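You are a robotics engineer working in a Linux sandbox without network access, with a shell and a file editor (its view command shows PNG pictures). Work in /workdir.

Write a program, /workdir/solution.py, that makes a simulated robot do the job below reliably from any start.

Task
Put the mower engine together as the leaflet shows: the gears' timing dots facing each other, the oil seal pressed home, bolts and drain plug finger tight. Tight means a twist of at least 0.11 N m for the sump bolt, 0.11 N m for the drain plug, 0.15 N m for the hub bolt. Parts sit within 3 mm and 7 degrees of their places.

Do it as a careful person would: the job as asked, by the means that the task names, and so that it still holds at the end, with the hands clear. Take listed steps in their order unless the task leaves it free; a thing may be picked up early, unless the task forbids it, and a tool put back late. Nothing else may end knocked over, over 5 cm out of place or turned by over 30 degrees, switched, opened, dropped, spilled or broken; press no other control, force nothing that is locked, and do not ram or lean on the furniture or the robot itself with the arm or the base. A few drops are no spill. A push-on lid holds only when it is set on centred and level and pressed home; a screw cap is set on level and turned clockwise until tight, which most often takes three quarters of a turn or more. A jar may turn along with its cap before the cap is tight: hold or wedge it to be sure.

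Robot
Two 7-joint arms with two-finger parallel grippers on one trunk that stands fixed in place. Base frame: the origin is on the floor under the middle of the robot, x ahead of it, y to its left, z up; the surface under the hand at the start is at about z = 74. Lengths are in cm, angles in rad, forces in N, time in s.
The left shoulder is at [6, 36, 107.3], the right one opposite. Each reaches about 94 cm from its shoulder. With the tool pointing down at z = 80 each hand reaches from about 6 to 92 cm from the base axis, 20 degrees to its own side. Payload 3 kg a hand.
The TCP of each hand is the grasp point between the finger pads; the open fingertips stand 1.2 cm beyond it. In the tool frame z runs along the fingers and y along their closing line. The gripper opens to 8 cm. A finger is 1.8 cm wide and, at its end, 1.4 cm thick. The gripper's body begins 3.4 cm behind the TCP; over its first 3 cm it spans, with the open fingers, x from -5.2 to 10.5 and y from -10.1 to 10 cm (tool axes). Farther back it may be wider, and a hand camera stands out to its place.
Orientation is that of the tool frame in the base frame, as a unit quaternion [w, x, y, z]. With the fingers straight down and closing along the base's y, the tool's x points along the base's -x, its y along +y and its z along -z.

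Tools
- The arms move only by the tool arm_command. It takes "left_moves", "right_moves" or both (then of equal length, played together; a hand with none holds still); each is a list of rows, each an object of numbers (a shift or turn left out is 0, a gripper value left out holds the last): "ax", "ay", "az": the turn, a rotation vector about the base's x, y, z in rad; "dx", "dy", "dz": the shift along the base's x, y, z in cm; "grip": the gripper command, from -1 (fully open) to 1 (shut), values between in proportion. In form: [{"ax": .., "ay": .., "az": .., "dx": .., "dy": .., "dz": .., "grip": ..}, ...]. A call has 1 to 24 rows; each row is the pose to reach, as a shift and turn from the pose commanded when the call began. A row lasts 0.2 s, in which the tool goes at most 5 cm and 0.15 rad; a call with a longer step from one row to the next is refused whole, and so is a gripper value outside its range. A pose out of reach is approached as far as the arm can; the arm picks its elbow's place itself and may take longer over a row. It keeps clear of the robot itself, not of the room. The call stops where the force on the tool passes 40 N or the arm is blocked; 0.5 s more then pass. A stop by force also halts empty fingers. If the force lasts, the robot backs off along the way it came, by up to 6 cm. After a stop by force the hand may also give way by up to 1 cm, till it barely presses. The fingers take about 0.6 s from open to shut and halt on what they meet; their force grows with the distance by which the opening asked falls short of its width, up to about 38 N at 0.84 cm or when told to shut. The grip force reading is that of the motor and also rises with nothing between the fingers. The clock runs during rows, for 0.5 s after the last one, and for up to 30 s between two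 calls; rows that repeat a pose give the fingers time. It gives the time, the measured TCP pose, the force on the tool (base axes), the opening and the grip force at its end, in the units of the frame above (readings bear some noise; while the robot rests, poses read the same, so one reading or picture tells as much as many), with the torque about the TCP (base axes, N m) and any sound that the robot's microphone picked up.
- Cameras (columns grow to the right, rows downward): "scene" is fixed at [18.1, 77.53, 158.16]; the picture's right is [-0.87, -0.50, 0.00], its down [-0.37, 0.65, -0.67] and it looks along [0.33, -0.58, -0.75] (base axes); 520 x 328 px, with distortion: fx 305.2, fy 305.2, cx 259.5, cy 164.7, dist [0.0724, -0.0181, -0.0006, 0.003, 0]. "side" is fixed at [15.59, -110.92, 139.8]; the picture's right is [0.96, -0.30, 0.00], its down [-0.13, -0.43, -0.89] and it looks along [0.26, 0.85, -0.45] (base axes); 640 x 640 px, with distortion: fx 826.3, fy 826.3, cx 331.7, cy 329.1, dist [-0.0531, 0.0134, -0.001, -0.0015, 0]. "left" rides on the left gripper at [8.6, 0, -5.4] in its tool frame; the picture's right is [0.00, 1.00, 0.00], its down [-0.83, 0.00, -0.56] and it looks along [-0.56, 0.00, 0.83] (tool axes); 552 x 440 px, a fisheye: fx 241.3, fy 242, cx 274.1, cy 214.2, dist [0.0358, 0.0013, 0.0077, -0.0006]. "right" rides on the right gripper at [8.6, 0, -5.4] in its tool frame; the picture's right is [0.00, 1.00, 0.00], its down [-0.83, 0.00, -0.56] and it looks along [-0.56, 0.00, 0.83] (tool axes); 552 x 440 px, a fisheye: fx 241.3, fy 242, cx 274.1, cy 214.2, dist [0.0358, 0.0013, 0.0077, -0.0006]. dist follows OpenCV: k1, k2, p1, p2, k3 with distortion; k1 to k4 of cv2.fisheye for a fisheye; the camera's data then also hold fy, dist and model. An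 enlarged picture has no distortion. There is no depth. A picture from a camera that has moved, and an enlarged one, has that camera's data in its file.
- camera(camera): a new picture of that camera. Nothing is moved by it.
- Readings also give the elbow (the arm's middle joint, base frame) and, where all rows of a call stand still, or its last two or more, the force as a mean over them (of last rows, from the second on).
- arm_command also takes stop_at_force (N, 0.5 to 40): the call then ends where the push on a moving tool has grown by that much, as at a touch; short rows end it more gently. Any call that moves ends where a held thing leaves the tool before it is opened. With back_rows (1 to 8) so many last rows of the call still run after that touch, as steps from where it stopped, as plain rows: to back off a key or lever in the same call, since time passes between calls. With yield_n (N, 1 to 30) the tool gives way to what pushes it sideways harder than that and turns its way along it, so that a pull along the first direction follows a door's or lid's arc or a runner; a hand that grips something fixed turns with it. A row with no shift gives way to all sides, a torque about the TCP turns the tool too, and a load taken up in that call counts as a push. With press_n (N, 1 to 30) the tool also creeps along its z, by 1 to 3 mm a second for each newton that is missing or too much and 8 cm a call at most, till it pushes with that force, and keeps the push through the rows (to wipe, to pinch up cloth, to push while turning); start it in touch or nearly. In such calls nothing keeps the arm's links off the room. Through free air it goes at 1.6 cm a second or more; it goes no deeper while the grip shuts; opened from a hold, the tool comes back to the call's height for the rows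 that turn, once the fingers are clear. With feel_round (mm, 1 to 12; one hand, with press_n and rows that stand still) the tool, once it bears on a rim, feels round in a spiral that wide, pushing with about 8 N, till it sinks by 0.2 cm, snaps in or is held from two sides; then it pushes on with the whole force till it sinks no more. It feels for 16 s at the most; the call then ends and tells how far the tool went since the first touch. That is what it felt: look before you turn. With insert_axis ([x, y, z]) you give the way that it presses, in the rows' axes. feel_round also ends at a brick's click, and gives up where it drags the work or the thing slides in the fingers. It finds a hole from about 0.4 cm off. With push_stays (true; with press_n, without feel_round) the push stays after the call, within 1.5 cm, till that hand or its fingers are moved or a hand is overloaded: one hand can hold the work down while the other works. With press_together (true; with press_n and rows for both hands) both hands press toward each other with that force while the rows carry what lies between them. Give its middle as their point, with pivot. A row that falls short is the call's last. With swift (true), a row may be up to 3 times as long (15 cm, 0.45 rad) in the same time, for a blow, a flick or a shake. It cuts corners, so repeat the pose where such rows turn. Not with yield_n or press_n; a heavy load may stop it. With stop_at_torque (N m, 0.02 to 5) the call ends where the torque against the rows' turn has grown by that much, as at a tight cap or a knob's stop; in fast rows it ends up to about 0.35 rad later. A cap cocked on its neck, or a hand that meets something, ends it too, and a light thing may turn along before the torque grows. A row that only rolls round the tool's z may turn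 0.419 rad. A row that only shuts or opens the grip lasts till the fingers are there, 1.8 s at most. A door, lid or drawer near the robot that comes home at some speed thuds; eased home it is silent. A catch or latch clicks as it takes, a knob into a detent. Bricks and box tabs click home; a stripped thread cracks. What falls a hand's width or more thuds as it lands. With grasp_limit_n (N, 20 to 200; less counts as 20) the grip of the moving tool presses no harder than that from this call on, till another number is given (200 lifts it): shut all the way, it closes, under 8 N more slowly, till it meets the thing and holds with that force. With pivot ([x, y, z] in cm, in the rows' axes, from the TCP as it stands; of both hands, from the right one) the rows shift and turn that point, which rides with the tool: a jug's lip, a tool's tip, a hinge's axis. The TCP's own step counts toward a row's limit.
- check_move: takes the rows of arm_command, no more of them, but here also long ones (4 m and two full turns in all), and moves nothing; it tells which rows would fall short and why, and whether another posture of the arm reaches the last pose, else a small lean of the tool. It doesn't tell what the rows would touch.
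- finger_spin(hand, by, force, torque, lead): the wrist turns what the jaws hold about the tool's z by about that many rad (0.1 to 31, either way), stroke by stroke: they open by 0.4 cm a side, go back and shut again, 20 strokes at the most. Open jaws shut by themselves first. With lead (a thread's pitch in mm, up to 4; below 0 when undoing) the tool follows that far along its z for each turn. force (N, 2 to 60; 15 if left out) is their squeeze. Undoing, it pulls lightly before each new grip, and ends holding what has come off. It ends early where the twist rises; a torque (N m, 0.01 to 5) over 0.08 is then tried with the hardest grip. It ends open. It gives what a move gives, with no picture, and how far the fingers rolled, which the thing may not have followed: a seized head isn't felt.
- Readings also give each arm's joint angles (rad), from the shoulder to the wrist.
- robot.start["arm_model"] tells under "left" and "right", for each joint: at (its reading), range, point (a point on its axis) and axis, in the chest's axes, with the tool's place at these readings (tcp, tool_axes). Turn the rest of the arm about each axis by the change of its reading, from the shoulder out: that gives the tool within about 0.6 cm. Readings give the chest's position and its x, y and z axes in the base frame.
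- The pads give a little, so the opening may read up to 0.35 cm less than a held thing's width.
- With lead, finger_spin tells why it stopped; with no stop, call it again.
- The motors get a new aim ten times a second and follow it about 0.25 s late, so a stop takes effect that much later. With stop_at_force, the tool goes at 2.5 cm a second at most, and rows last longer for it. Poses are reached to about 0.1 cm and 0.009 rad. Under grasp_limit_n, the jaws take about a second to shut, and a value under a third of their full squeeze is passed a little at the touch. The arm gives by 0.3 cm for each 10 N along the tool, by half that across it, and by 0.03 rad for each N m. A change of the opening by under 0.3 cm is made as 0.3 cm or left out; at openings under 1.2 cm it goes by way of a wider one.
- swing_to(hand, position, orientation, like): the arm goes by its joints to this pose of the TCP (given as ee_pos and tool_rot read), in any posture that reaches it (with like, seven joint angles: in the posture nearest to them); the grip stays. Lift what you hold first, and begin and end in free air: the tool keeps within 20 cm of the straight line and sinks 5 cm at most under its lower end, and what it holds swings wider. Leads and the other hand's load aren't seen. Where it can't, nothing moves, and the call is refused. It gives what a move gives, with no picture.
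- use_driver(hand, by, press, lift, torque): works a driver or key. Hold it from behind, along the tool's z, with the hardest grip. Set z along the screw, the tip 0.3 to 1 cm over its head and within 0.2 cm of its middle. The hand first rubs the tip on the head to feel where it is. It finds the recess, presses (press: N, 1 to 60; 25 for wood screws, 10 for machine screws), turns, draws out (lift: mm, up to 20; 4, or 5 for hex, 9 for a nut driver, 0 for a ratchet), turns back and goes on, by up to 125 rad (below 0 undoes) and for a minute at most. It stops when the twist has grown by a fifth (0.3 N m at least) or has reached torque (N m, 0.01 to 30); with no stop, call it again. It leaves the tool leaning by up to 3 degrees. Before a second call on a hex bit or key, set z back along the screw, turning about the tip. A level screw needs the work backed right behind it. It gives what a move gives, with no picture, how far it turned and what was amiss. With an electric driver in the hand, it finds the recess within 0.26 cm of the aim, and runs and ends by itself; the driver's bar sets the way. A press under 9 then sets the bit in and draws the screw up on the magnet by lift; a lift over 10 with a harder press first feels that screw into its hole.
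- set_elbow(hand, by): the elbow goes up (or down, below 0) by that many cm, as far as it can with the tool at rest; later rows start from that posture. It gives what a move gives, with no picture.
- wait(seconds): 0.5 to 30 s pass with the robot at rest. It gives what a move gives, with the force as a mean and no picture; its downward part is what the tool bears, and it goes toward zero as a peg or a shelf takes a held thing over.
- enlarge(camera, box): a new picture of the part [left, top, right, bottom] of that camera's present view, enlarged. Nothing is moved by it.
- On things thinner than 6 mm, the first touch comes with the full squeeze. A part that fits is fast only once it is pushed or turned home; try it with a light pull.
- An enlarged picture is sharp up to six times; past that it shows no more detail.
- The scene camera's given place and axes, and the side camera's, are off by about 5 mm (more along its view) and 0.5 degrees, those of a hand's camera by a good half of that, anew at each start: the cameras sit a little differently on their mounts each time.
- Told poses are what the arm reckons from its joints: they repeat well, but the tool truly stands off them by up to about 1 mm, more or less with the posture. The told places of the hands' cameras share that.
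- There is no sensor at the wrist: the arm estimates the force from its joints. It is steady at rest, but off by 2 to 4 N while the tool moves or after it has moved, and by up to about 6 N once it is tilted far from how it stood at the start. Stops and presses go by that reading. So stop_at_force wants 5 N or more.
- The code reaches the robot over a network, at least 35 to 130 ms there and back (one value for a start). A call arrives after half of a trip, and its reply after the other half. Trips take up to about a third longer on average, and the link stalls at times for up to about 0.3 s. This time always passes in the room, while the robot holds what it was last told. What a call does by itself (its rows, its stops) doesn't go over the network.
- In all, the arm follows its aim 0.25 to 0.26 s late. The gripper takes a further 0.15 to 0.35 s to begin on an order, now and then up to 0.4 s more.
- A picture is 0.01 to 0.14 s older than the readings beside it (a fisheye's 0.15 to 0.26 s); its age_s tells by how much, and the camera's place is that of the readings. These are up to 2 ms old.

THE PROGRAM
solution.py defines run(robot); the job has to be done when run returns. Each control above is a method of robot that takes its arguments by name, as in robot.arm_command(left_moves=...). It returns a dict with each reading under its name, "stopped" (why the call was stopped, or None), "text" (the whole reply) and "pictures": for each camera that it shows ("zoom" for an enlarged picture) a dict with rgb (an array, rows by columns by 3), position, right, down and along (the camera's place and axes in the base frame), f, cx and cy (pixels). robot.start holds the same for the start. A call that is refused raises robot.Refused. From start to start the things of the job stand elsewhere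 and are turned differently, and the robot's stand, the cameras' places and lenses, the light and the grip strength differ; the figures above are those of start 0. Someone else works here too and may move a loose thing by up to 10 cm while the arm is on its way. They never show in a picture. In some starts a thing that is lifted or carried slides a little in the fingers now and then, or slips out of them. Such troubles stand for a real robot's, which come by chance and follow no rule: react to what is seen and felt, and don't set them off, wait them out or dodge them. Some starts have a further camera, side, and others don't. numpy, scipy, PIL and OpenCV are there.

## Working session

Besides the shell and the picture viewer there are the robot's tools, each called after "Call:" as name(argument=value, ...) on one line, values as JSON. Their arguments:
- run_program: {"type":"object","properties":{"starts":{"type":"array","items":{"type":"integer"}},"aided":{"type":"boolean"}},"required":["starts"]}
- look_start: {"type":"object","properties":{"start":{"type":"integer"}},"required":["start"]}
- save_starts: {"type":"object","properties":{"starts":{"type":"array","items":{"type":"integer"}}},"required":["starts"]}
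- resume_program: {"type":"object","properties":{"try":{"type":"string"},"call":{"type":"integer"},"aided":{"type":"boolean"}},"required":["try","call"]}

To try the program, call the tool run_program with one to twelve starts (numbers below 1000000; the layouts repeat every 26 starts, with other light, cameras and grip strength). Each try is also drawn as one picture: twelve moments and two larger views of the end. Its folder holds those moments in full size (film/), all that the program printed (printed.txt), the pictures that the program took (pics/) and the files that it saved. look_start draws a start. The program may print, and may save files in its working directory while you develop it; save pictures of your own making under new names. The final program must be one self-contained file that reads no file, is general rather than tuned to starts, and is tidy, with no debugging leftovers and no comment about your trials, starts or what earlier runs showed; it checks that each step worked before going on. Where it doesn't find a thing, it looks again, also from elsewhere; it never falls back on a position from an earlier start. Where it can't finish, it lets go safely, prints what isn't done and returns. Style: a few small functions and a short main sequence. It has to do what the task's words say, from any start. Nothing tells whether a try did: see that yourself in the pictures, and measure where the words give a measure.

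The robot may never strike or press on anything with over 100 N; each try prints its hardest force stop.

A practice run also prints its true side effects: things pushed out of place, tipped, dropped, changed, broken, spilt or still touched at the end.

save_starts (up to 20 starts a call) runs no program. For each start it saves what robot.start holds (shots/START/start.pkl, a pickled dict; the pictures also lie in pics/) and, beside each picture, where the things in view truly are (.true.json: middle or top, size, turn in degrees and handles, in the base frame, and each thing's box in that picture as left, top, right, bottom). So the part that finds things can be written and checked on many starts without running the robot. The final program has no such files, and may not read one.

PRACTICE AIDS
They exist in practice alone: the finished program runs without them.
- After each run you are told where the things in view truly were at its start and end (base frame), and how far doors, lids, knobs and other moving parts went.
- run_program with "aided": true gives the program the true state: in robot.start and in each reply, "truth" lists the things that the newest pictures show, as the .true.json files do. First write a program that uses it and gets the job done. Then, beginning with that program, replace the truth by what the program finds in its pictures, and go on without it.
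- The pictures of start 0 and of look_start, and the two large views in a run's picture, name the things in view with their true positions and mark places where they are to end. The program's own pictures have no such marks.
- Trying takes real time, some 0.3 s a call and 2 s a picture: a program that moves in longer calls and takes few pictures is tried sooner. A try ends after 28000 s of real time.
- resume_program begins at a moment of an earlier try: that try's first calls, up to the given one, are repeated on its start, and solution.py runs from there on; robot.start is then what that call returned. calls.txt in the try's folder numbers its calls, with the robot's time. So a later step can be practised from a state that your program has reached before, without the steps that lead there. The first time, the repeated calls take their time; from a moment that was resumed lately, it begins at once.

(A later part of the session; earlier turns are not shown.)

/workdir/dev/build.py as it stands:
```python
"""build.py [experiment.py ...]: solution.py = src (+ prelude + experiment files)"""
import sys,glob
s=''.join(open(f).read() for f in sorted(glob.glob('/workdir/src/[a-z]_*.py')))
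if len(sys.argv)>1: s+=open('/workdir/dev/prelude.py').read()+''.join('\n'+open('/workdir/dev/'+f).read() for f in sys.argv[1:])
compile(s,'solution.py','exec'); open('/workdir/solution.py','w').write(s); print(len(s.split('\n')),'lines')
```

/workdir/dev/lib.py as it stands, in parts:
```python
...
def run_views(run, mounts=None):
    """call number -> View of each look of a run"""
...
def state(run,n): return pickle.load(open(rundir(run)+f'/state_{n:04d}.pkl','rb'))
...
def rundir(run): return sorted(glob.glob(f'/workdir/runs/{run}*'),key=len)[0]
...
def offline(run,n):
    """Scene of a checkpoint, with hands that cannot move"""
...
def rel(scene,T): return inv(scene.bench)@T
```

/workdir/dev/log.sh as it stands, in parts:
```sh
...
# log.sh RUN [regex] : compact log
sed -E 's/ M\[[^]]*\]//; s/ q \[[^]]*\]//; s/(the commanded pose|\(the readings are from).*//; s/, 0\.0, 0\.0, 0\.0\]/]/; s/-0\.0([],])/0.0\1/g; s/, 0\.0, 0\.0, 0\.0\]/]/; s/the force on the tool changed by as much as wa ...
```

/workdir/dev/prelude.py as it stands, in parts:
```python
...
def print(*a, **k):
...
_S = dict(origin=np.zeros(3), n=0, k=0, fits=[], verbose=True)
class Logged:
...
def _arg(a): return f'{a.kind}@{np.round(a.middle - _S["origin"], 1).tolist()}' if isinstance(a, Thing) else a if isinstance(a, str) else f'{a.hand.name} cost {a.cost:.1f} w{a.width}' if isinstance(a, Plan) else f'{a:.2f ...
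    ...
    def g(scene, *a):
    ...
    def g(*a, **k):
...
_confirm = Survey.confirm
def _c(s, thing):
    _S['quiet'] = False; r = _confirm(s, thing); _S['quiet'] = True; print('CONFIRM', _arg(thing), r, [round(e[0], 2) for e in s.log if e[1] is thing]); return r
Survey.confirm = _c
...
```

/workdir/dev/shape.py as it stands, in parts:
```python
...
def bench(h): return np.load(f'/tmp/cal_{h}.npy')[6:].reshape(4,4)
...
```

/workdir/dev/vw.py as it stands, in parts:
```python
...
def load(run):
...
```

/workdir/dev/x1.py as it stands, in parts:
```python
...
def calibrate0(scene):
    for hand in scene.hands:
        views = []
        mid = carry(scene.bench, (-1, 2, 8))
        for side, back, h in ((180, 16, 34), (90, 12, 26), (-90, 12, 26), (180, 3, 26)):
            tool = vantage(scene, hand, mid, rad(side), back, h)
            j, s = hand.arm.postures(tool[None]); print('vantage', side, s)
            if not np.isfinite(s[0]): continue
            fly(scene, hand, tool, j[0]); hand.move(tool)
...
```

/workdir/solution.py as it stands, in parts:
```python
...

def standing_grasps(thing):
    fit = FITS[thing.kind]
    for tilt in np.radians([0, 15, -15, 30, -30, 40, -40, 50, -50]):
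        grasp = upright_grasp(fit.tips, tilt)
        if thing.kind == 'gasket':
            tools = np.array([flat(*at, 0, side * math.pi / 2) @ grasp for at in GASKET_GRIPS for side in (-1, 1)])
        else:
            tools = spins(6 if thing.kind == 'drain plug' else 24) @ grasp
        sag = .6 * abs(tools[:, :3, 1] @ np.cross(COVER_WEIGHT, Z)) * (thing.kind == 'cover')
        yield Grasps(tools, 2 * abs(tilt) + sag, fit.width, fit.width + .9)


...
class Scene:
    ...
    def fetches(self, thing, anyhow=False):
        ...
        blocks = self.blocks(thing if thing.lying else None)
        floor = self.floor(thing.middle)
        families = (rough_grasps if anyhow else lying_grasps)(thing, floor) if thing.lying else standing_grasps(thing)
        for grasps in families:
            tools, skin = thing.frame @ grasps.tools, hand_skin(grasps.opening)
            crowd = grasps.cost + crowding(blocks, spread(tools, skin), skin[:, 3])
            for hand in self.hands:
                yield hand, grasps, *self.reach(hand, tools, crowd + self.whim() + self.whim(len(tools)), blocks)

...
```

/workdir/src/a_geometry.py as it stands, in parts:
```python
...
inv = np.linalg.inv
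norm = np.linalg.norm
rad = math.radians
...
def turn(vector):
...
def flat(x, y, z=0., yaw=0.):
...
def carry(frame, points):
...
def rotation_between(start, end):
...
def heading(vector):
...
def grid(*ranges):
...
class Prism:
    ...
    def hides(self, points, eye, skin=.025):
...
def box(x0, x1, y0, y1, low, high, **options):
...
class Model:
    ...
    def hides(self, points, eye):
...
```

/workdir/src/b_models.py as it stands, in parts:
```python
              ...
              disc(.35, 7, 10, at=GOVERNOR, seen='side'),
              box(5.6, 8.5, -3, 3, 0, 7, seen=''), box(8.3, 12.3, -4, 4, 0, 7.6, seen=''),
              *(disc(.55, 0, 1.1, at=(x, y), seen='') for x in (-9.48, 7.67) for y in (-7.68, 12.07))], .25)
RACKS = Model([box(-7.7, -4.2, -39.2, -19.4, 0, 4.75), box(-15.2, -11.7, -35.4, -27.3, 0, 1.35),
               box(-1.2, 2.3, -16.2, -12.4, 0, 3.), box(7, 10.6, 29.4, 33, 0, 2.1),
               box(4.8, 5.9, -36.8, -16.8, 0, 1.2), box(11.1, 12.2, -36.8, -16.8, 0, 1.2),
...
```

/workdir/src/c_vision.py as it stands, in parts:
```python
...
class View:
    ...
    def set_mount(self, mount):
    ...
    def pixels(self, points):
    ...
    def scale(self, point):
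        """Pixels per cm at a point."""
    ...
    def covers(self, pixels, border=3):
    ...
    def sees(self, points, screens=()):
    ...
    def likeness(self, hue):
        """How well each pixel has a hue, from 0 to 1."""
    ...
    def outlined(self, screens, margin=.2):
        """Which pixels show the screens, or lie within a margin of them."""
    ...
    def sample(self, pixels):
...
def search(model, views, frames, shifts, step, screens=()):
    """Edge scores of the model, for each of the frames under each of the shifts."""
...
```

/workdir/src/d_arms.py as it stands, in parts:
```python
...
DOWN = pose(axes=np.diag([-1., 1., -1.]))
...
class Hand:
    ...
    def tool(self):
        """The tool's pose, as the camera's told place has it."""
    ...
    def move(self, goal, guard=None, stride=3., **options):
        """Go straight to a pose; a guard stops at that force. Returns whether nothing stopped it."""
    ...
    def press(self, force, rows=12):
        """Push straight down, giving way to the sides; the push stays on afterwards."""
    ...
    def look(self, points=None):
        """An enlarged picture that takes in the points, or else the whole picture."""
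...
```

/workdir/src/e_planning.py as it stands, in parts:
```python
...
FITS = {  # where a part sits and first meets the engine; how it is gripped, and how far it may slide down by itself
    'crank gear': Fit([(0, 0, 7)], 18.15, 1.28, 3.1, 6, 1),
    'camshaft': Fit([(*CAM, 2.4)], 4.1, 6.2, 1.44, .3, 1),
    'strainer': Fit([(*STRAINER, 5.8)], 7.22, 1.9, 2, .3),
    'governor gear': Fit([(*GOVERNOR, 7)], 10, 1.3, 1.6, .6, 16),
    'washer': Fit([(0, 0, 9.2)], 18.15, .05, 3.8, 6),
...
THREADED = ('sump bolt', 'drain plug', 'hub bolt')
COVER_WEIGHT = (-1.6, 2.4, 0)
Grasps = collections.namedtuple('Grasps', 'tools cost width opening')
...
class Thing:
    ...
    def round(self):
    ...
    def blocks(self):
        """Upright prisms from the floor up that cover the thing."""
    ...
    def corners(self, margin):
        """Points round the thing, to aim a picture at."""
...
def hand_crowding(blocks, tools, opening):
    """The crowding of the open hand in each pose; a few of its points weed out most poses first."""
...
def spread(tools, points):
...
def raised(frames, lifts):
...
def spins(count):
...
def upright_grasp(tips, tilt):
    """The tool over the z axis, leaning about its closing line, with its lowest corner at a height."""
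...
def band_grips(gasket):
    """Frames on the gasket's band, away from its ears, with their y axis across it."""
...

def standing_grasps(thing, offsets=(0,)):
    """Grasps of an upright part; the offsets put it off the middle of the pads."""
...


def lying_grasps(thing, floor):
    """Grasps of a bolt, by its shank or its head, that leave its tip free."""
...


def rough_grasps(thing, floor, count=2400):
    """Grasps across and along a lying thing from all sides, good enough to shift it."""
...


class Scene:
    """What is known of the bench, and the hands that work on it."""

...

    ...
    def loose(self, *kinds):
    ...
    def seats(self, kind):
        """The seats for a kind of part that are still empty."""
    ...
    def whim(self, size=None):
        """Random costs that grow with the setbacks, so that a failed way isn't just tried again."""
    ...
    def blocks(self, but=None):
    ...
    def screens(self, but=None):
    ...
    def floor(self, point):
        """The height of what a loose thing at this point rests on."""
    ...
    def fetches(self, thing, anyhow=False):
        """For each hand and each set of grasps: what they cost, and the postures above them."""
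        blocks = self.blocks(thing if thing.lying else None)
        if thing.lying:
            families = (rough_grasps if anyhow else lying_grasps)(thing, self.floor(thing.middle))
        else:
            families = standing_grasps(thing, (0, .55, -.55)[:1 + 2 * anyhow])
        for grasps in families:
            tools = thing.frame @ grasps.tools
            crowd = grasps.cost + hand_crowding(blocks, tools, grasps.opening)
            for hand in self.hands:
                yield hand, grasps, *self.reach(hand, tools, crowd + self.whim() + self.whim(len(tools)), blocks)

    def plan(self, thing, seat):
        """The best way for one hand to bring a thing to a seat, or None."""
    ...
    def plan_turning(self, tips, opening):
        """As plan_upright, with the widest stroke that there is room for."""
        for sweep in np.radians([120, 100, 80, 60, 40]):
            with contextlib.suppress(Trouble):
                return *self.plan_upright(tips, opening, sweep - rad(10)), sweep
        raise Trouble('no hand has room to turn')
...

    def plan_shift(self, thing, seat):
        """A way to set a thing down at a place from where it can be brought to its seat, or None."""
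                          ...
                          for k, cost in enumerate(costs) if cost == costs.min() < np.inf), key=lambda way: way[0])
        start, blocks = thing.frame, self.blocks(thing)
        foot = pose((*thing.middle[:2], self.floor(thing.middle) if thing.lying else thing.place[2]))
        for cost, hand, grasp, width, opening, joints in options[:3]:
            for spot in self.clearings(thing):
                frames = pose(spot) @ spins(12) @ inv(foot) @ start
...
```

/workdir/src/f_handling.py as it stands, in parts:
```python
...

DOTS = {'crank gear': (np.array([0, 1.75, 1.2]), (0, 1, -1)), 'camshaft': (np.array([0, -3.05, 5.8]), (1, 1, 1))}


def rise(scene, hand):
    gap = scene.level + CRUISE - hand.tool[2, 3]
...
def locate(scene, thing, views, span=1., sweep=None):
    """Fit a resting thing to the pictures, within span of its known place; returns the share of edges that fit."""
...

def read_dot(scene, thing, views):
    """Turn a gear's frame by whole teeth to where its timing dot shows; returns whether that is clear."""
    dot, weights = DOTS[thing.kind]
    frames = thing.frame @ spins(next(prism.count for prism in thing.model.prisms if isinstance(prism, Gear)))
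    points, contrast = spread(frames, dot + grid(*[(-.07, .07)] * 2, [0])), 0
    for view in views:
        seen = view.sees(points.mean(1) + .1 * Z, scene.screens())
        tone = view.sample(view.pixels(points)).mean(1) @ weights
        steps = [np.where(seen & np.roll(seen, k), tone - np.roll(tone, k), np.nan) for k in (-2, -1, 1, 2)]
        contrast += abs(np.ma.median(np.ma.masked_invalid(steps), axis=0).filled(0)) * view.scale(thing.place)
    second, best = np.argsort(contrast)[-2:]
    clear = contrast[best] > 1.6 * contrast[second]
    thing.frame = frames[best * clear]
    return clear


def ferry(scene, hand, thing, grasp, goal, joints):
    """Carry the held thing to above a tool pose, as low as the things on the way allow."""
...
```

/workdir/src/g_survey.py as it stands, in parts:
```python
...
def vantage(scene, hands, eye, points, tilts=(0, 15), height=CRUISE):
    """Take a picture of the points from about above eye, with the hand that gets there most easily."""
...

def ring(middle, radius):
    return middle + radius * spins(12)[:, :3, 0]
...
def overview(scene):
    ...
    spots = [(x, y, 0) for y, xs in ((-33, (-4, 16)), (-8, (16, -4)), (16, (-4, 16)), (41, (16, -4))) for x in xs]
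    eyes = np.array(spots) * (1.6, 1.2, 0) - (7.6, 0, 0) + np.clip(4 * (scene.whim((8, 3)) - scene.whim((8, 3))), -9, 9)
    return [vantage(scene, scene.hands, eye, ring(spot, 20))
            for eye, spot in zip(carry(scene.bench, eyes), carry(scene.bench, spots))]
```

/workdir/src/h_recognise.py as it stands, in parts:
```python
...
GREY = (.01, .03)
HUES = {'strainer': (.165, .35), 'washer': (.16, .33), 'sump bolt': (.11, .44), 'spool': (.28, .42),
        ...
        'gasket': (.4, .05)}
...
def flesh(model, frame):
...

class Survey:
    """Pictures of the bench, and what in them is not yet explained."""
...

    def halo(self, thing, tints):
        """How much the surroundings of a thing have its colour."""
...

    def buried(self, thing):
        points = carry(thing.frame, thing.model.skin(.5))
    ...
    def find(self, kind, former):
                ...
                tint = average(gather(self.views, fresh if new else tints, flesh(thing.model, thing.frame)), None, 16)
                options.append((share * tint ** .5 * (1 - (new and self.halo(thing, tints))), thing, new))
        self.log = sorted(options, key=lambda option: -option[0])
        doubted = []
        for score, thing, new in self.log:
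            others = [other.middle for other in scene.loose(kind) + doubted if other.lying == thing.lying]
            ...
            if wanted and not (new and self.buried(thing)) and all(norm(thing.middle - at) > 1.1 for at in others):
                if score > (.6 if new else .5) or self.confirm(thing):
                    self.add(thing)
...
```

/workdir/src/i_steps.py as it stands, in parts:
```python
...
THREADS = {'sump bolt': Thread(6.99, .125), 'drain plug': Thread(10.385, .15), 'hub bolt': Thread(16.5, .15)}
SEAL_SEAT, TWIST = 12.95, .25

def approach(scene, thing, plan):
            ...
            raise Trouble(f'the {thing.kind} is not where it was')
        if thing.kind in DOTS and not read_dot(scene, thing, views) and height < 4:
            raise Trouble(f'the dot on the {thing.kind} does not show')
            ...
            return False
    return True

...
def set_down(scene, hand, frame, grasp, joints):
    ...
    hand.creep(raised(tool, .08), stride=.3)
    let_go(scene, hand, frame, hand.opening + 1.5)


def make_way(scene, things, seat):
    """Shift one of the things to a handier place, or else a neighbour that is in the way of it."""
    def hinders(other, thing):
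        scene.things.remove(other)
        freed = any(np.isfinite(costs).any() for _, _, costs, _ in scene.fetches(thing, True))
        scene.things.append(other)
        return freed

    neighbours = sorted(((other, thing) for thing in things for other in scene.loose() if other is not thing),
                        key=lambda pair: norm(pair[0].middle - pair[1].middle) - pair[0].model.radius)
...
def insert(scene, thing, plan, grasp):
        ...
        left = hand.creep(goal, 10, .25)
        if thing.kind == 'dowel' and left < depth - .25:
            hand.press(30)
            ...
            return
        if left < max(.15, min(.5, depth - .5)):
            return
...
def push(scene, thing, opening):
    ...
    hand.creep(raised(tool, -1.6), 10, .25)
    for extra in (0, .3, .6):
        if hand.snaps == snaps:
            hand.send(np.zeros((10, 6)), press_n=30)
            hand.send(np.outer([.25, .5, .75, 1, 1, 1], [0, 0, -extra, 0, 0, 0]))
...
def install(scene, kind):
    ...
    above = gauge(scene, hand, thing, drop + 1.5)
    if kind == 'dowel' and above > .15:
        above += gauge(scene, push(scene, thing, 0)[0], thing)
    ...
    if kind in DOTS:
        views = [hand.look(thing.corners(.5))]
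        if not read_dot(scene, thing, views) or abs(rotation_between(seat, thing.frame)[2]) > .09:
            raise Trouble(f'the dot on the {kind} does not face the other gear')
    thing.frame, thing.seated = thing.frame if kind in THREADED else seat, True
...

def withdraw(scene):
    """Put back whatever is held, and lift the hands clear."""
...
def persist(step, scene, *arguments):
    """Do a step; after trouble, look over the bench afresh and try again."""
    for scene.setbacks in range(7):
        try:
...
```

View /tmp/m.png

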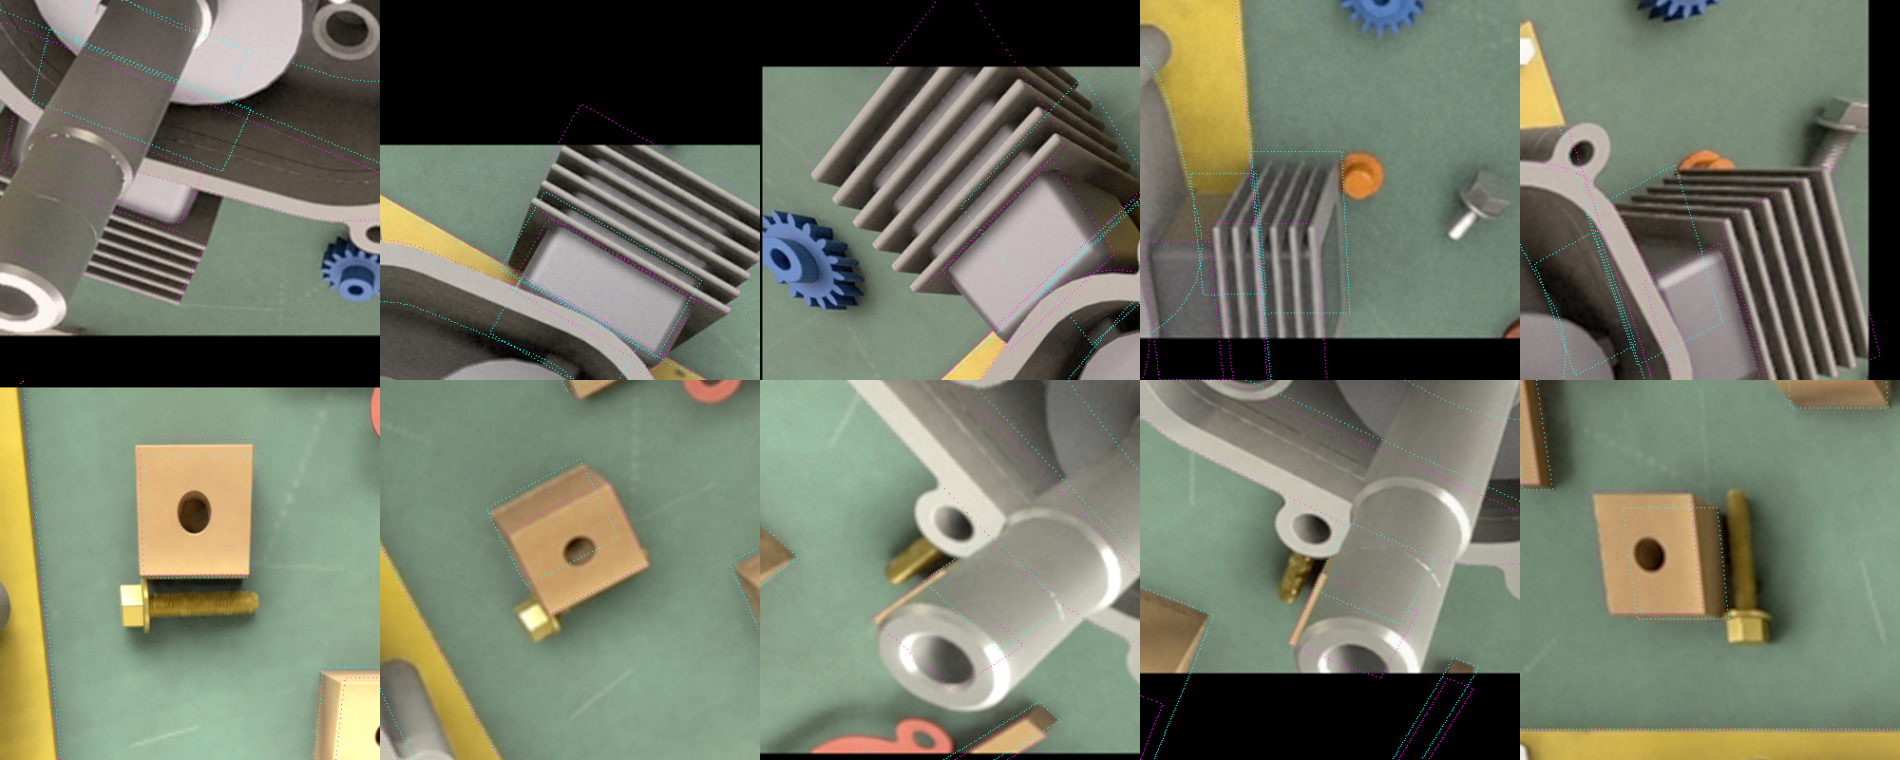

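```bash
cd /workdir && cat > dev/ed.py <<'EOF'
def sub(p,a,b):
    p='/workdir/src/'+p if '/' not in p else p
    s=open(p).read(); assert s.count(a)==1,(p,a,s.count(a)); open(p,'w').write(s.replace(a,b))
def between(p,a,b,new):
    p='/workdir/src/'+p if '/' not in p else p
    s=open(p).read(); i=s.index(a); j=s.index(b,i) if b else len(s); open(p,'w').write(s[:i]+new+s[j:])
EOF
cat > /tmp/e.py <<'EOF'
from ed import *
sub('b_models.py',"box(8.3, 12.3, -4, 4, 0, 7.6, seen='')","box(8.3, 12.15, -3.9, 3.9, 0, 7.6, seen='')")
sub('b_models.py',"box(-1.2, 2.3, -16.2, -12.4, 0, 3.)","box(-1.15, 2.2, -16.15, -12.45, 0, 3.)")
p='e_planning.py'
between(p,'def standing_grasps','def lying_grasps','''def standing_grasps(thing):
    fit = FITS[thing.kind]
    for tilt in np.radians([0, 15, -15, 30, -30, 40, -40, 50, -50]):
        sides = spins(12)[1::2] if thing.kind in THREADED else spins(24)
        tools = (band_grips(thing.model) if thing.kind == 'gasket' else sides) @ upright_grasp(fit.tips, tilt)
        sag = .6 * abs(tools[:, :3, 1] @ np.cross(COVER_WEIGHT, Z)) * (thing.kind == 'cover')
        yield Grasps(tools, 2 * abs(tilt) + sag, fit.width, fit.width + .9)


''')
between(p,'def rough_grasps','class Scene','''def pinched(tools, points, margin):
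    """Which of the points lie between the pads, grown by a margin, and their span along the closing line."""
    x, y, z = np.moveaxis(spread(inv(tools), points), -1, 0)
    between = (abs(x) < .9 + margin) & (z < 1.2 + margin)
    return between, np.where(between, y, 9).min(1), np.where(between, y, -9).max(1)


def rough_grasps(thing, floor, chance, count=1200):
    """Random grasps across and along a thing, however it rests; they are good enough to shift it."""
    along, skew, lean, roll, offset, lift = chance.uniform(-1, 1, (6, count, 1))
    side, length, lying = np.arange(count)[:, None] % 6, thing.model.height, thing.lying
    yaw, endwise = math.pi * (side + skew), (side < 2) & lying
    skew, roll = lying * np.where(endwise, .15, .8) * skew ** 3, lying * np.where(endwise, .15, .45) * roll ** 3
    yaw = heading(thing.frame[:3, 2]) + skew + math.pi * (side + endwise / 2) if lying else yaw
    tools = np.tile(np.eye(4), (count, 1, 1))
    tools[:, :3, :3] = axes = turn(yaw * Z) @ turn(roll * X) @ turn(.95 * lean * Y) @ DOWN[:3, :3]
    tools[:, :3, 3] = carry(thing.frame, (.5 + .55 * along) * length * Z) + .9 * offset * axes[..., 0] - .6 * axes[..., 2]
    lowest = floor + .08 + abs(axes[:, 2]) @ (.9, 2.4, 1.2)
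    tools[:, 2, 3] = np.maximum(lowest + lying * .5 * lift[:, 0] ** 4, tools[:, 2, 3] * (not lying))
    skin = carry(thing.frame, thing.model.skin(max(.25, thing.model.radius / 10)))
    (_, low, high), (_, firm_low, firm_high) = pinched(tools, skin, .12), pinched(tools, skin, -.12)
    tools[:, :3, 3] += axes[..., 1] * ((low + high) / 2)[:, None]
    held = length * pinched(tools, carry(thing.frame, np.linspace(0, length, 50)[:, None] * Z), -.05)[0].mean(1)
    costs = (3 * abs(np.sin(2 * skew)) + abs(lean) + 3 * abs(roll) + abs(along) + endwise)[:, 0] + 1.5 / (held + .05)
    firm = (held > min(.25, length / 4)) & (firm_high - firm_low > high - low - .1 - .5 * abs(skew[:, 0]))
    openings = np.ceil((high - low + .45) / .25) * .25
    for opening in np.unique(openings[firm & (openings < 8)]):
        some = firm & (openings == opening)
        yield Grasps(inv(thing.frame) @ tools[some], costs[some], None, opening)


''')
between(p,"        if thing.lying:\n            families","        for grasps in families",'''        floor = self.floor(thing.middle)
        if anyhow and thing.model.radius < 5:
            families = rough_grasps(thing, floor, self.chance)
        else:
            families = lying_grasps(thing, floor) if thing.lying else standing_grasps(thing)
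''')
sub(p,"blocks = self.blocks(thing if thing.lying else None)","blocks = self.blocks(thing if thing.lying or anyhow else None)")
sub(p,'''            crowd = grasps.cost + hand_crowding(blocks, tools, grasps.opening)
''','''            crowd = grasps.cost + hand_crowding(blocks, tools, grasps.opening)
            crowd[crowd > np.sort(crowd)[:80][-1]] = np.inf
''')
EOF
dev/r /tmp/e.py; cat > dev/diag.py <<'EOF'
from lib import *
def best_fetch(sc,thing,anyhow=True):
    return min(((round(c.min(),1),h.name,float(g.opening),(thing.frame@g.tools[c.argmin()])[:3,2].round(2).tolist(),g.tools[c.argmin()][:3,3].round(2).tolist()) for h,g,c,j in sc.fetches(thing,anyhow)),default=(np.inf,))
if __name__=='__main__':
    sc=offline('038_start12',344)
    for t in sc.loose('hub bolt')+[t for t in sc.loose('sump bolt')][3:]:
        for _ in range(8): t0=time.time(); print(t.kind,best_fetch(sc,t),round(time.time()-t0,1))
    sc=offline('038_start5',542)
    for _ in range(4): t0=time.time(); print(best_fetch(sc,sc.loose('spool')[0]),time.time()-t0)
    print(best_fetch(sc,sc.loose('spool')[0],False))
EOF
dev/r dev/diag.py
```

```text
hub bolt (np.float64(3.5), 'left', 4.25, [0.25, -0.1, -0.96], [-0.78, 0.03, 1.99]) 1.2
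hub bolt (np.float64(4.6), 'left', 4.25, [0.26, -0.12, -0.96], [-0.72, -0.65, 1.94]) 1.2
hub bolt (np.float64(3.4), 'left', 4.25, [0.22, -0.09, -0.97], [-0.72, -0.29, 1.96]) 1.1
hub bolt (np.float64(3.8), 'left', 4.25, [0.28, -0.11, -0.95], [-0.84, 0.01, 2.0]) 1.0
hub bolt (np.float64(3.4), 'left', 4.25, [0.16, -0.09, -0.98], [-0.71, -0.6, 1.95]) 1.2
hub bolt (np.float64(3.8), 'left', 4.25, [0.22, -0.09, -0.97], [-0.77, -0.24, 1.98]) 1.2
hub bolt (np.float64(4.0), 'left', 4.25, [0.23, -0.13, -0.96], [-0.74, -0.29, 1.93]) 1.1
hub bolt (np.float64(3.6), 'left', 4.0, [0.21, -0.21, -0.95], [-1.05, 0.29, 1.87]) 1.2
sump bolt (np.float64(inf), 'left', 1.25, [0.04, -0.03, -1.0], [-0.72, 0.03, 3.0]) 0.4
sump bolt (np.float64(inf), 'left', 1.25, [0.01, -0.37, -0.93], [-1.17, 0.0, 0.29]) 0.5
sump bolt (np.float64(8.4), 'right', 2.5, [-0.27, 0.36, -0.9], [-0.82, 0.12, 5.04]) 0.5
sump bolt (np.float64(7.8), 'left', 1.5, [0.02, 0.08, -1.0], [-1.13, 0.44, -0.09]) 0.4
sump bolt (np.float64(7.5), 'left', 2.0, [-0.03, -0.0, -1.0], [-1.1, 0.48, 0.25]) 0.5
sump bolt (np.float64(9.0), 'right', 2.5, [-0.37, 0.32, -0.87], [-1.21, -0.09, 5.03]) 0.4
sump bolt (np.float64(11.2), 'left', 2.0, [0.03, 0.3, -0.95], [-0.6, 0.03, 5.63]) 0.4
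sump bolt (np.float64(inf), 'left', 1.25, [0.12, 0.19, -0.97], [-1.16, 0.15, 2.63]) 0.4
(np.float64(4.5), 'left', 1.75, [-0.35, -0.07, -0.93], [0.87, 0.17, 1.7]) 0.3692283630371094
(np.float64(4.4), 'left', 1.75, [-0.33, -0.09, -0.94], [0.75, 0.2, 1.7]) 0.40952515602111816
(np.float64(4.1), 'left', 1.75, [-0.31, 0.0, -0.95], [0.71, -0.01, 1.68]) 0.4027700424194336
(np.float64(4.8), 'left', 1.75, [-0.34, -0.12, -0.93], [0.9, 0.31, 1.7]) 0.3325989246368408
(np.float64(inf), 'left', 2.2, [-0.77, 0.0, -0.64], [0.34, 0.0, 1.91])
```

```bash
cd /workdir && cat > /tmp/e.py <<'EOF'
from ed import *
p='e_planning.py'
sub(p,'''    firm = (held > min(.25, length / 4)) & (firm_high - firm_low > high - low - .1 - .5 * abs(skew[:, 0]))
''','''    firm = (held > min(.25, length / 4)) & (firm_high - firm_low > high - low - .1 - .5 * abs(skew[:, 0]))
    firm &= (skin @ axes[..., 2].T).min(0) - (tools[:, :3, 3] * axes[..., 2]).sum(1) > -3.1
''')
between(p,"    def plan_shift","        start, blocks = thing.frame",'''    def holds(self, thing):
        """The best few ways to take hold of a thing anyhow; hard places get a longer search."""
        options = []
        for patience in range(20):
            options += [(costs.min(), hand, grasps.tools[k], *grasps[2:], joints[k])
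                        for hand, grasps, costs, joints in self.fetches(thing, True)
                        for k in [costs.argmin()] if costs[k] < np.inf]
            if thing.model.radius > 5 or any(option[0] < 3.5 + patience / 4 for option in options):
                break
        return sorted(options, key=lambda option: option[0])[:3]

    def plan_shift(self, thing, seat):
        """A way to set a thing down at a place from where it can be brought to its seat, or None."""
''')
sub(p,"in options[:3]:\n            for spot","in self.holds(thing):\n            for spot")

p='f_handling.py'
between(p,"DOTS = {","def rise",'''Dot = collections.namedtuple('Dot', 'place weights contrast')
DOTS = {'crank gear': Dot((0, 1.75, 1.2), (0, 1, -1), .15), 'camshaft': Dot((0, -3.05, 5.8), (-1, 0, 0), .08)}


''')
between(p,"def read_dot","def ferry",'''def read_dot(scene, thing, views):
    """Turn a gear's frame by whole teeth to where its timing dot shows; returns whether it shows."""
    dot = DOTS[thing.kind]
    frames = thing.frame @ spins(next(prism.count for prism in thing.model.prisms if isinstance(prism, Gear)))
    points, contrast, weight = spread(frames, dot.place + grid(*[(-.07, .07)] * 2, [0])), 0, 1e-9
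    for view in views:
        seen = view.sees(points.mean(1) + .1 * Z, scene.screens()) * view.scale(thing.place)
        tone = np.log(view.sample(view.pixels(points)).mean(1)) @ dot.weights
        contrast, weight = contrast + seen * (tone - np.maximum(np.roll(tone, 2), np.roll(tone, -2))), weight + seen
    contrast = contrast / weight + np.zeros(len(frames))
    second, best = np.argsort(contrast)[-2:]
    clear = contrast[best] > max(dot.contrast, 1.6 * contrast[second])
    thing.frame = frames[best * clear]
    return clear


''')
EOF
dev/r /tmp/e.py; cat > /tmp/d.py <<'EOF'
from lib import *
import io
src=open('/workdir/src/f_handling.py').read(); src=src[src.index('def read_dot'):src.index('def ferry')].replace('    thing.frame = frames[best * clear]','    global C; C=(best,round(contrast[best],2),round(contrast[second],2)); thing.frame = frames[best * clear]'); exec(src)
for run in ('038_start0','038_start5','038_start9','038_start12'):
    vs=run_views(run); L=open(rundir(run)+'/log.txt').read()
    n0=sorted(int(f[-8:-4]) for f in glob.glob(rundir(run)+'/state_*.pkl'))[0]
    sc=offline(run,n0); o=sc.bench[:3,3]; st=state(run,n0)
    for g in sc.loose(*DOTS):
        sv=[v for k,v in vs.items() if 4<k<60 and 'model' not in v.lens]
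        for v in sv: v.set_mount(st['mounts'][v.hand=='right'])
        sv=[v for v in sv if v.covers(v.pixels(g.middle),10)]
        print(run,g.kind,'survey',len(sv),read_dot(sc,g,sv),C)
    out=[]
    for m in re.finditer(r'fit_(\d+)_\d+_(crankgear|camshaft) share (\S+) at \[([^\]]*)\] yaw (\S+) axis \[0. 0. 1.\]',L):
        k=int(m[1]); kind={'crankgear':'crank gear'}.get(m[2],m[2]); g=[t for t in sc.things if t.kind==kind][0]
        g.frame=flat(*(np.array(m[4].split(),float)+o),rad(float(m[5])))
        if float(m[3])>.5 and k in vs: r=read_dot(sc,g,[vs[k]]); out.append(f'{k}{kind[:2]} {"+" if r else "-"}{C[0]} {C[1]}/{C[2]}')
    print('  ',' | '.join(out))
EOF
dev/r /tmp/d.py
```

```text
038_start0 camshaft survey 3 True (np.int64(0), np.float64(0.42), np.float64(0.01))
038_start0 crank gear survey 2 True (np.int64(0), np.float64(0.36), np.float64(0.01))
   107cr +0 0.83/0.01 | 110cr +0 0.96/0.0 | 130cr +0 0.73/0.0 | 139ca +0 0.77/0.01 | 141ca +0 0.79/0.11 | 159ca +0 0.62/0.17
038_start5 camshaft survey 1 True (np.int64(0), np.float64(0.37), np.float64(0.02))
038_start5 crank gear survey 10 True (np.int64(0), np.float64(0.51), np.float64(0.05))
   59cr +16 0.68/0.01 | 59cr +16 0.68/0.01 | 129cr -7 0.04/0.0 | 134cr +11 0.23/0.04 | 139cr -7 0.05/0.01 | 144cr +11 0.67/0.04 | 149cr -7 0.05/0.0 | 154cr +11 0.22/0.05 | 159cr -7 0.04/0.01 | 164cr +11 0.67/0.04 | 169cr -7 0.05/0.01 | 174cr +11 0.22/0.04 | 205cr -6 0.05/0.0 | 210cr +11 0.65/0.04 | 215cr -7 0.05/0.0 | 220cr +11 0.23/0.05 | 225cr -7 0.05/0.0 | 230cr +11 0.22/0.04 | 235cr -7 0.05/0.0 | 240cr +11 0.23/0.05 | 245cr -7 0.04/0.0 | 250cr +11 0.68/0.03 | 277cr -7 0.04/0.01 | 282cr +11 0.78/0.13 | 287cr -7 0.04/0.01 | 292cr +11 0.79/0.01 | 297cr -7 0.03/0.01 | 300cr -7 0.06/0.0 | 305cr +11 0.23/0.04 | 337cr -7 0.04/0.0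 | 342cr +11 0.22/0.05 | 347cr +0 0.53/0.02 | 350cr +0 0.36/0.02 | 368cr +0 0.49/0.0 | 377ca +0 0.49/0.01 | 379ca +0 0.54/0.03 | 400ca +0 0.31/0.03 | 440ca +0 0.45/0.01 | 442ca +0 0.37/0.02 | 458ca +0 0.35/0.04
038_start9 camshaft survey 11 True (np.int64(0), np.float64(0.37), np.float64(0.05))
038_start9 crank gear survey 2 True (np.int64(0), np.float64(0.38), np.float64(0.03))
   58ca +12 0.45/0.05 | 58ca +12 0.45/0.05 | 77cr +0 0.89/0.0 | 80cr +0 1.2/0.02 | 100cr +0 0.46/0.0 | 108ca +0 0.5/0.04 | 110ca +0 0.52/0.03 | 132ca +0 0.28/0.04 | 157ca +0 0.43/0.01 | 159ca +0 0.34/0.01 | 175ca +0 0.29/0.04 | 202ca +0 0.61/0.0 | 204ca +0 0.69/0.02 | 220ca +0 0.71/0.0
038_start12 camshaft survey 3 True (np.int64(0), np.float64(0.35), np.float64(0.0))
038_start12 crank gear survey 7 True (np.int64(0), np.float64(0.44), np.float64(0.09))
   79cr +0 1.17/0.0 | 82cr +0 1.19/0.02 | 101cr +0 0.43/0.02 | 109ca +0 0.7/0.01 | 111ca +0 0.58/0.01 | 130ca +0 0.57/0.19
```

```bash
cd /workdir && cat > /tmp/e.py <<'EOF'
from ed import *
sub('f_handling.py',"(-1, 0, 0), .08)}","(-1, 0, 0), .12)}")
p='g_survey.py'
sub(p,'''def ring(middle, radius):''','''def peek(scene, thing, margin):
    """Take a slanting picture of a thing, from a side where little hides it."""
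    eyes, points = ring(thing.middle + 26 * Z, 13), thing.corners(0)[::3] + .1 * Z
    hidden = [np.any([model.hides(carry(inv(frame), points), carry(inv(frame), eye))
                      for model, frame in scene.screens(thing)], 0).mean() for eye in eyes]
    costs = 10 * np.array(hidden) + norm(eyes[:, :2] - (45, 0), axis=1) / 20 + scene.whim(len(eyes))
    return vantage(scene, scene.hands, eyes[costs.argmin()], thing.corners(margin), (0, 15, -15), 27)


def ring(middle, radius):''')
between(p,"    return [vantage(scene, scene.hands, eye, ring(spot, 20))",None,'''    views = []
    for eye, spot in zip(carry(scene.bench, eyes), carry(scene.bench, spots)):
        with contextlib.suppress(Trouble):
            views.append(vantage(scene, scene.hands, eye, ring(spot, 20)))
    return views
''')
sub(p,"np.clip(4 * (scene.whim((8, 3)) - scene.whim((8, 3))), -9, 9)","np.clip(3 * (scene.whim((8, 3)) - scene.whim((8, 3))), -7, 7)")

p='h_recognise.py'
between(p,"    def halo(self","    def buried",'''    def confirm(self, thing, tint):
        """Take a close look at a doubtful sighting."""
        views = [peek(self.scene, thing, 2.5)]
        locate(self.scene, thing, views, 1., math.pi if thing.lying else .2)
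        share, tints = locate(self.scene, thing, views, .3), [views[0].likeness(HUES.get(thing.kind, GREY))]
        tint = max(tint, average(gather(views, tints, flesh(thing.model, thing.frame)), None))
        self.rating = share, tint, halo(thing, views, tints)
        return share * tint ** .25 * (1 - halo(thing, views, tints) / 2) > .52 and not self.buried(thing)

''')
sub(p,'''class Survey:''','''def halo(thing, views, tints):
    """How much the surroundings of a thing have its colour."""
    screens = [(thing.model, thing.frame)]
    return average(np.concatenate([tint[view.outlined(screens, .8) & ~view.outlined(screens, .35)]
                                   for view, tint in zip(views, tints)]))


class Survey:''')
sub(p,"options.append((share * tint ** .5 * (1 - (new and self.halo(thing, tints))), thing, new))","options.append((share * tint ** .5 * (1 - (new and halo(thing, self.views, tints))), thing, new, tint))")
sub(p,"for score, thing, new in self.log:","for score, thing, new, tint in self.log:")
sub(p,"self.confirm(thing):","self.confirm(thing, tint):")

p='i_steps.py'
between(p,"        if thing.kind in DOTS and not read_dot(scene, thing, views) and height < 4","    return True",'''        if thing.kind in DOTS:
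            read_dot(scene, thing, views)
        crowd = hand_crowding(scene.blocks(thing), (thing.frame @ plan.grasp)[None], plan.opening)[0]
        if norm(rotation_between(before.frame, thing.frame)) > .3 or norm(thing.middle - before.middle) > 1.5:
            return False
        if crowd == np.inf and norm(thing.corners(0) - before.corners(0), axis=1).max() > .15:
            return False
''')
sub(p,'''    let_go(scene, hand, frame, hand.opening + 1.5)
''','''    thing = hand.load[0]
    let_go(scene, hand, frame, hand.opening + 1.5)
    hand.move(raised(hand.tool, 7), grip=8)
    views = [hand.look(thing.corners(3))]
    locate(scene, thing, views, 2, math.pi if thing.lying else .3)
    locate(scene, thing, views, .4)
''')
between(p,"    def hinders(other, thing):","    neighbours = ",'''    def hinders(other, thing):
        scene.things.remove(other)
        freed = scene.holds(thing)
        scene.things.append(other)
        return freed and not scene.holds(thing)

''')
between(p,"        if thing.kind == 'dowel' and left < depth - .25:","        if left < max(.15",'''        if thing.kind == 'dowel' and left > .15:
            hand.press(25)
            hand.press(2, 5)
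            left = hand.tool[2, 3] - goal[2, 3]
''')
sub(p,'''    for extra in (0, .3, .6):
        if hand.snaps == snaps:
''','''    for extra in (0, .3, .6)[:1 + 2 * (thing.kind == 'seal')]:
        if hand.snaps == snaps:
''')
sub(p,"if kind == 'dowel' and above > .15:","if kind == 'dowel' and above > .18:")
sub(p,'''        views = [hand.look(thing.corners(.5))]
        if not read_dot(scene, thing, views) or abs(rotation_between(seat, thing.frame)[2]) > .09:
''','''        shows = (read_dot(scene, thing, [hand.look(thing.corners(.5))])
                 or read_dot(scene, thing, [vantage(scene, scene.hands, carry(seat, 3 * np.array(DOTS[kind].place)), thing.corners(1), height=27)]))
        if not shows or abs(rotation_between(seat, thing.frame)[2]) > .09:
''')
sub('z_main.py',"    withdraw(scene)","    with contextlib.suppress(Trouble):\n        withdraw(scene)")
sub('/workdir/dev/prelude.py',"def _c(s, thing):","def _c(s, thing, *a):")
sub('/workdir/dev/prelude.py',"r = _confirm(s, thing); _S['quiet'] = True; print('CONFIRM', _arg(thing), r, [round(e[0], 2) for e in s.log if e[1] is thing])","r = _confirm(s, thing, *a); _S['quiet'] = True; print('CONFIRM', _arg(thing) + 'L' * thing.lying, r, [round(float(e[0]), 2) for e in s.log if e[1] is thing], np.round(s.rating, 2))")
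EOF
dev/r /tmp/e.py
cat > dev/chain.py <<'EOF'
"""offline: plan the whole rest of the job from a checkpoint"""
from lib import *
def chain(sc):
    for kind in FITS:
        shifts=0
        while sc.seats(kind):
            t0=time.time()
            options=[(plan,thing) for thing in sc.loose(kind) for seat in sc.seats(kind) if (plan:=sc.plan(thing,seat))]
            if not options:
                seat=sc.seats(kind)[0]; shifts+=1
                for thing in sc.loose(kind):
                    p=sc.plan_shift(thing,seat)
                    print('   ',kind,rel(sc,thing.frame)[:3,3].round(1),'no plan; shift',p and (round(p.cost,1),p.hand.name,rel(sc,p.seat)[:3,3].round(1)),round(time.time()-t0))
                    if p: thing.frame=p.seat; break
                else: print('   FAIL',kind); break
                if shifts>4: break
                continue
            p,thing=min(options,key=lambda o:o[0].cost); seat=min(sc.seats(kind),key=lambda s:norm((s-p.seat)[:3,3]))
            print(f'{kind[:6]} {p.cost:.1f}{p.hand.name[0]} {time.time()-t0:.0f}s',end=' | ')
            thing.frame,thing.seated=seat,True
        if kind in THREADED:
            for t in [t for t in sc.things if t.kind==kind and t.seated]:
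                t.frame=raised(t.frame,0)
                try: print('turn',np.degrees(sc.plan_turning(t.place+FITS[kind].tips*Z,FITS[kind].width+1.1)[3]).round(),end=' | ')
                except Trouble as e: print('FAIL',e)
    print()
if __name__=='__main__':
    for a in sys.argv[1:]:
        run,n=a.split(':'); print('==',a); chain(offline(run,int(n)))
EOF
(dev/r dev/chain.py 038_start12:344 > /tmp/c1.txt &  dev/r dev/chain.py 038_start5:542 > /tmp/c2.txt; wait); cat /tmp/c1.txt /tmp/c2.txt
```

```text
== 038_start12:344
gasket 8.4r 3s | cover 4.7l 1s | sump b 2.6l 16s | sump b 3.9r 2s |     sump bolt [ 13.2 -13.2   0.4] no plan; shift (np.float64(5.7), 'right', array([-3.3, 21.8,  0.4])) 9
sump b 2.7l 6s |     sump bolt [ -2.  -16.5   0.4] no plan; shift (np.float64(10.3), 'left', array([-7.4, 30.1,  0.4])) 10
sump b 2.9r 3s | turn 100.0 | turn 120.0 | turn 120.0 | turn 120.0 | drain  2.0r 1s | turn 100.0 | seal 1.2r 1s | pulley 2.0l 1s | hub 2.0l 1s |     hub bolt [22.7  7.   0.4] no plan; shift (np.float64(7.9), 'left', array([-8.7, 31. ,  0.4])) 18
hub bo 2.6r 1s | turn 120.0 | 
== 038_start5:542
    spool [13.1  2.9 -0.2] no plan; shift (np.float64(6.9), 'left', array([ 24., -34.,   0.])) 4
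spool 2.5r 2s | dowel 2.0l 6s | dowel 2.0r 2s | gasket 7.4l 4s | cover 3.8l 2s | sump b 2.5l 33s | sump b 3.3l 15s | sump b 4.1r 5s |     sump bolt [ 17.5 -10.3   0.4] no plan; shift (np.float64(6.3), 'left', array([ 15.6, -17.1,   0.4])) 5
sump b 3.8l 2s | turn 120.0 | turn 120.0 | turn 100.0 | turn 120.0 | drain  2.2r 1s | turn 100.0 | seal 1.4l 1s | pulley 2.0l 2s | hub 0.7l 1s |     hub bolt [17.   0.1  0.4] no plan; shift (np.float64(5.8), 'left', array([ 22.2, -32.4,   0.4])) 3
hub bo 2.6r 1s | turn 120.0 | 
```

```bash
cd /workdir && cat > /tmp/e.py <<'EOF'
from ed import *
sub('i_steps.py',"for scene.setbacks in range(7):","for scene.setbacks in range(ATTEMPTS):")
sub('i_steps.py',"SEAL_SEAT, TWIST = 12.95, .25","SEAL_SEAT, TWIST, ATTEMPTS = 12.95, .25, 7")
EOF
dev/r /tmp/e.py; echo "ATTEMPTS = 3" > dev/full.py; python3 dev/build.py full.py
```

```text
1957 lines
```

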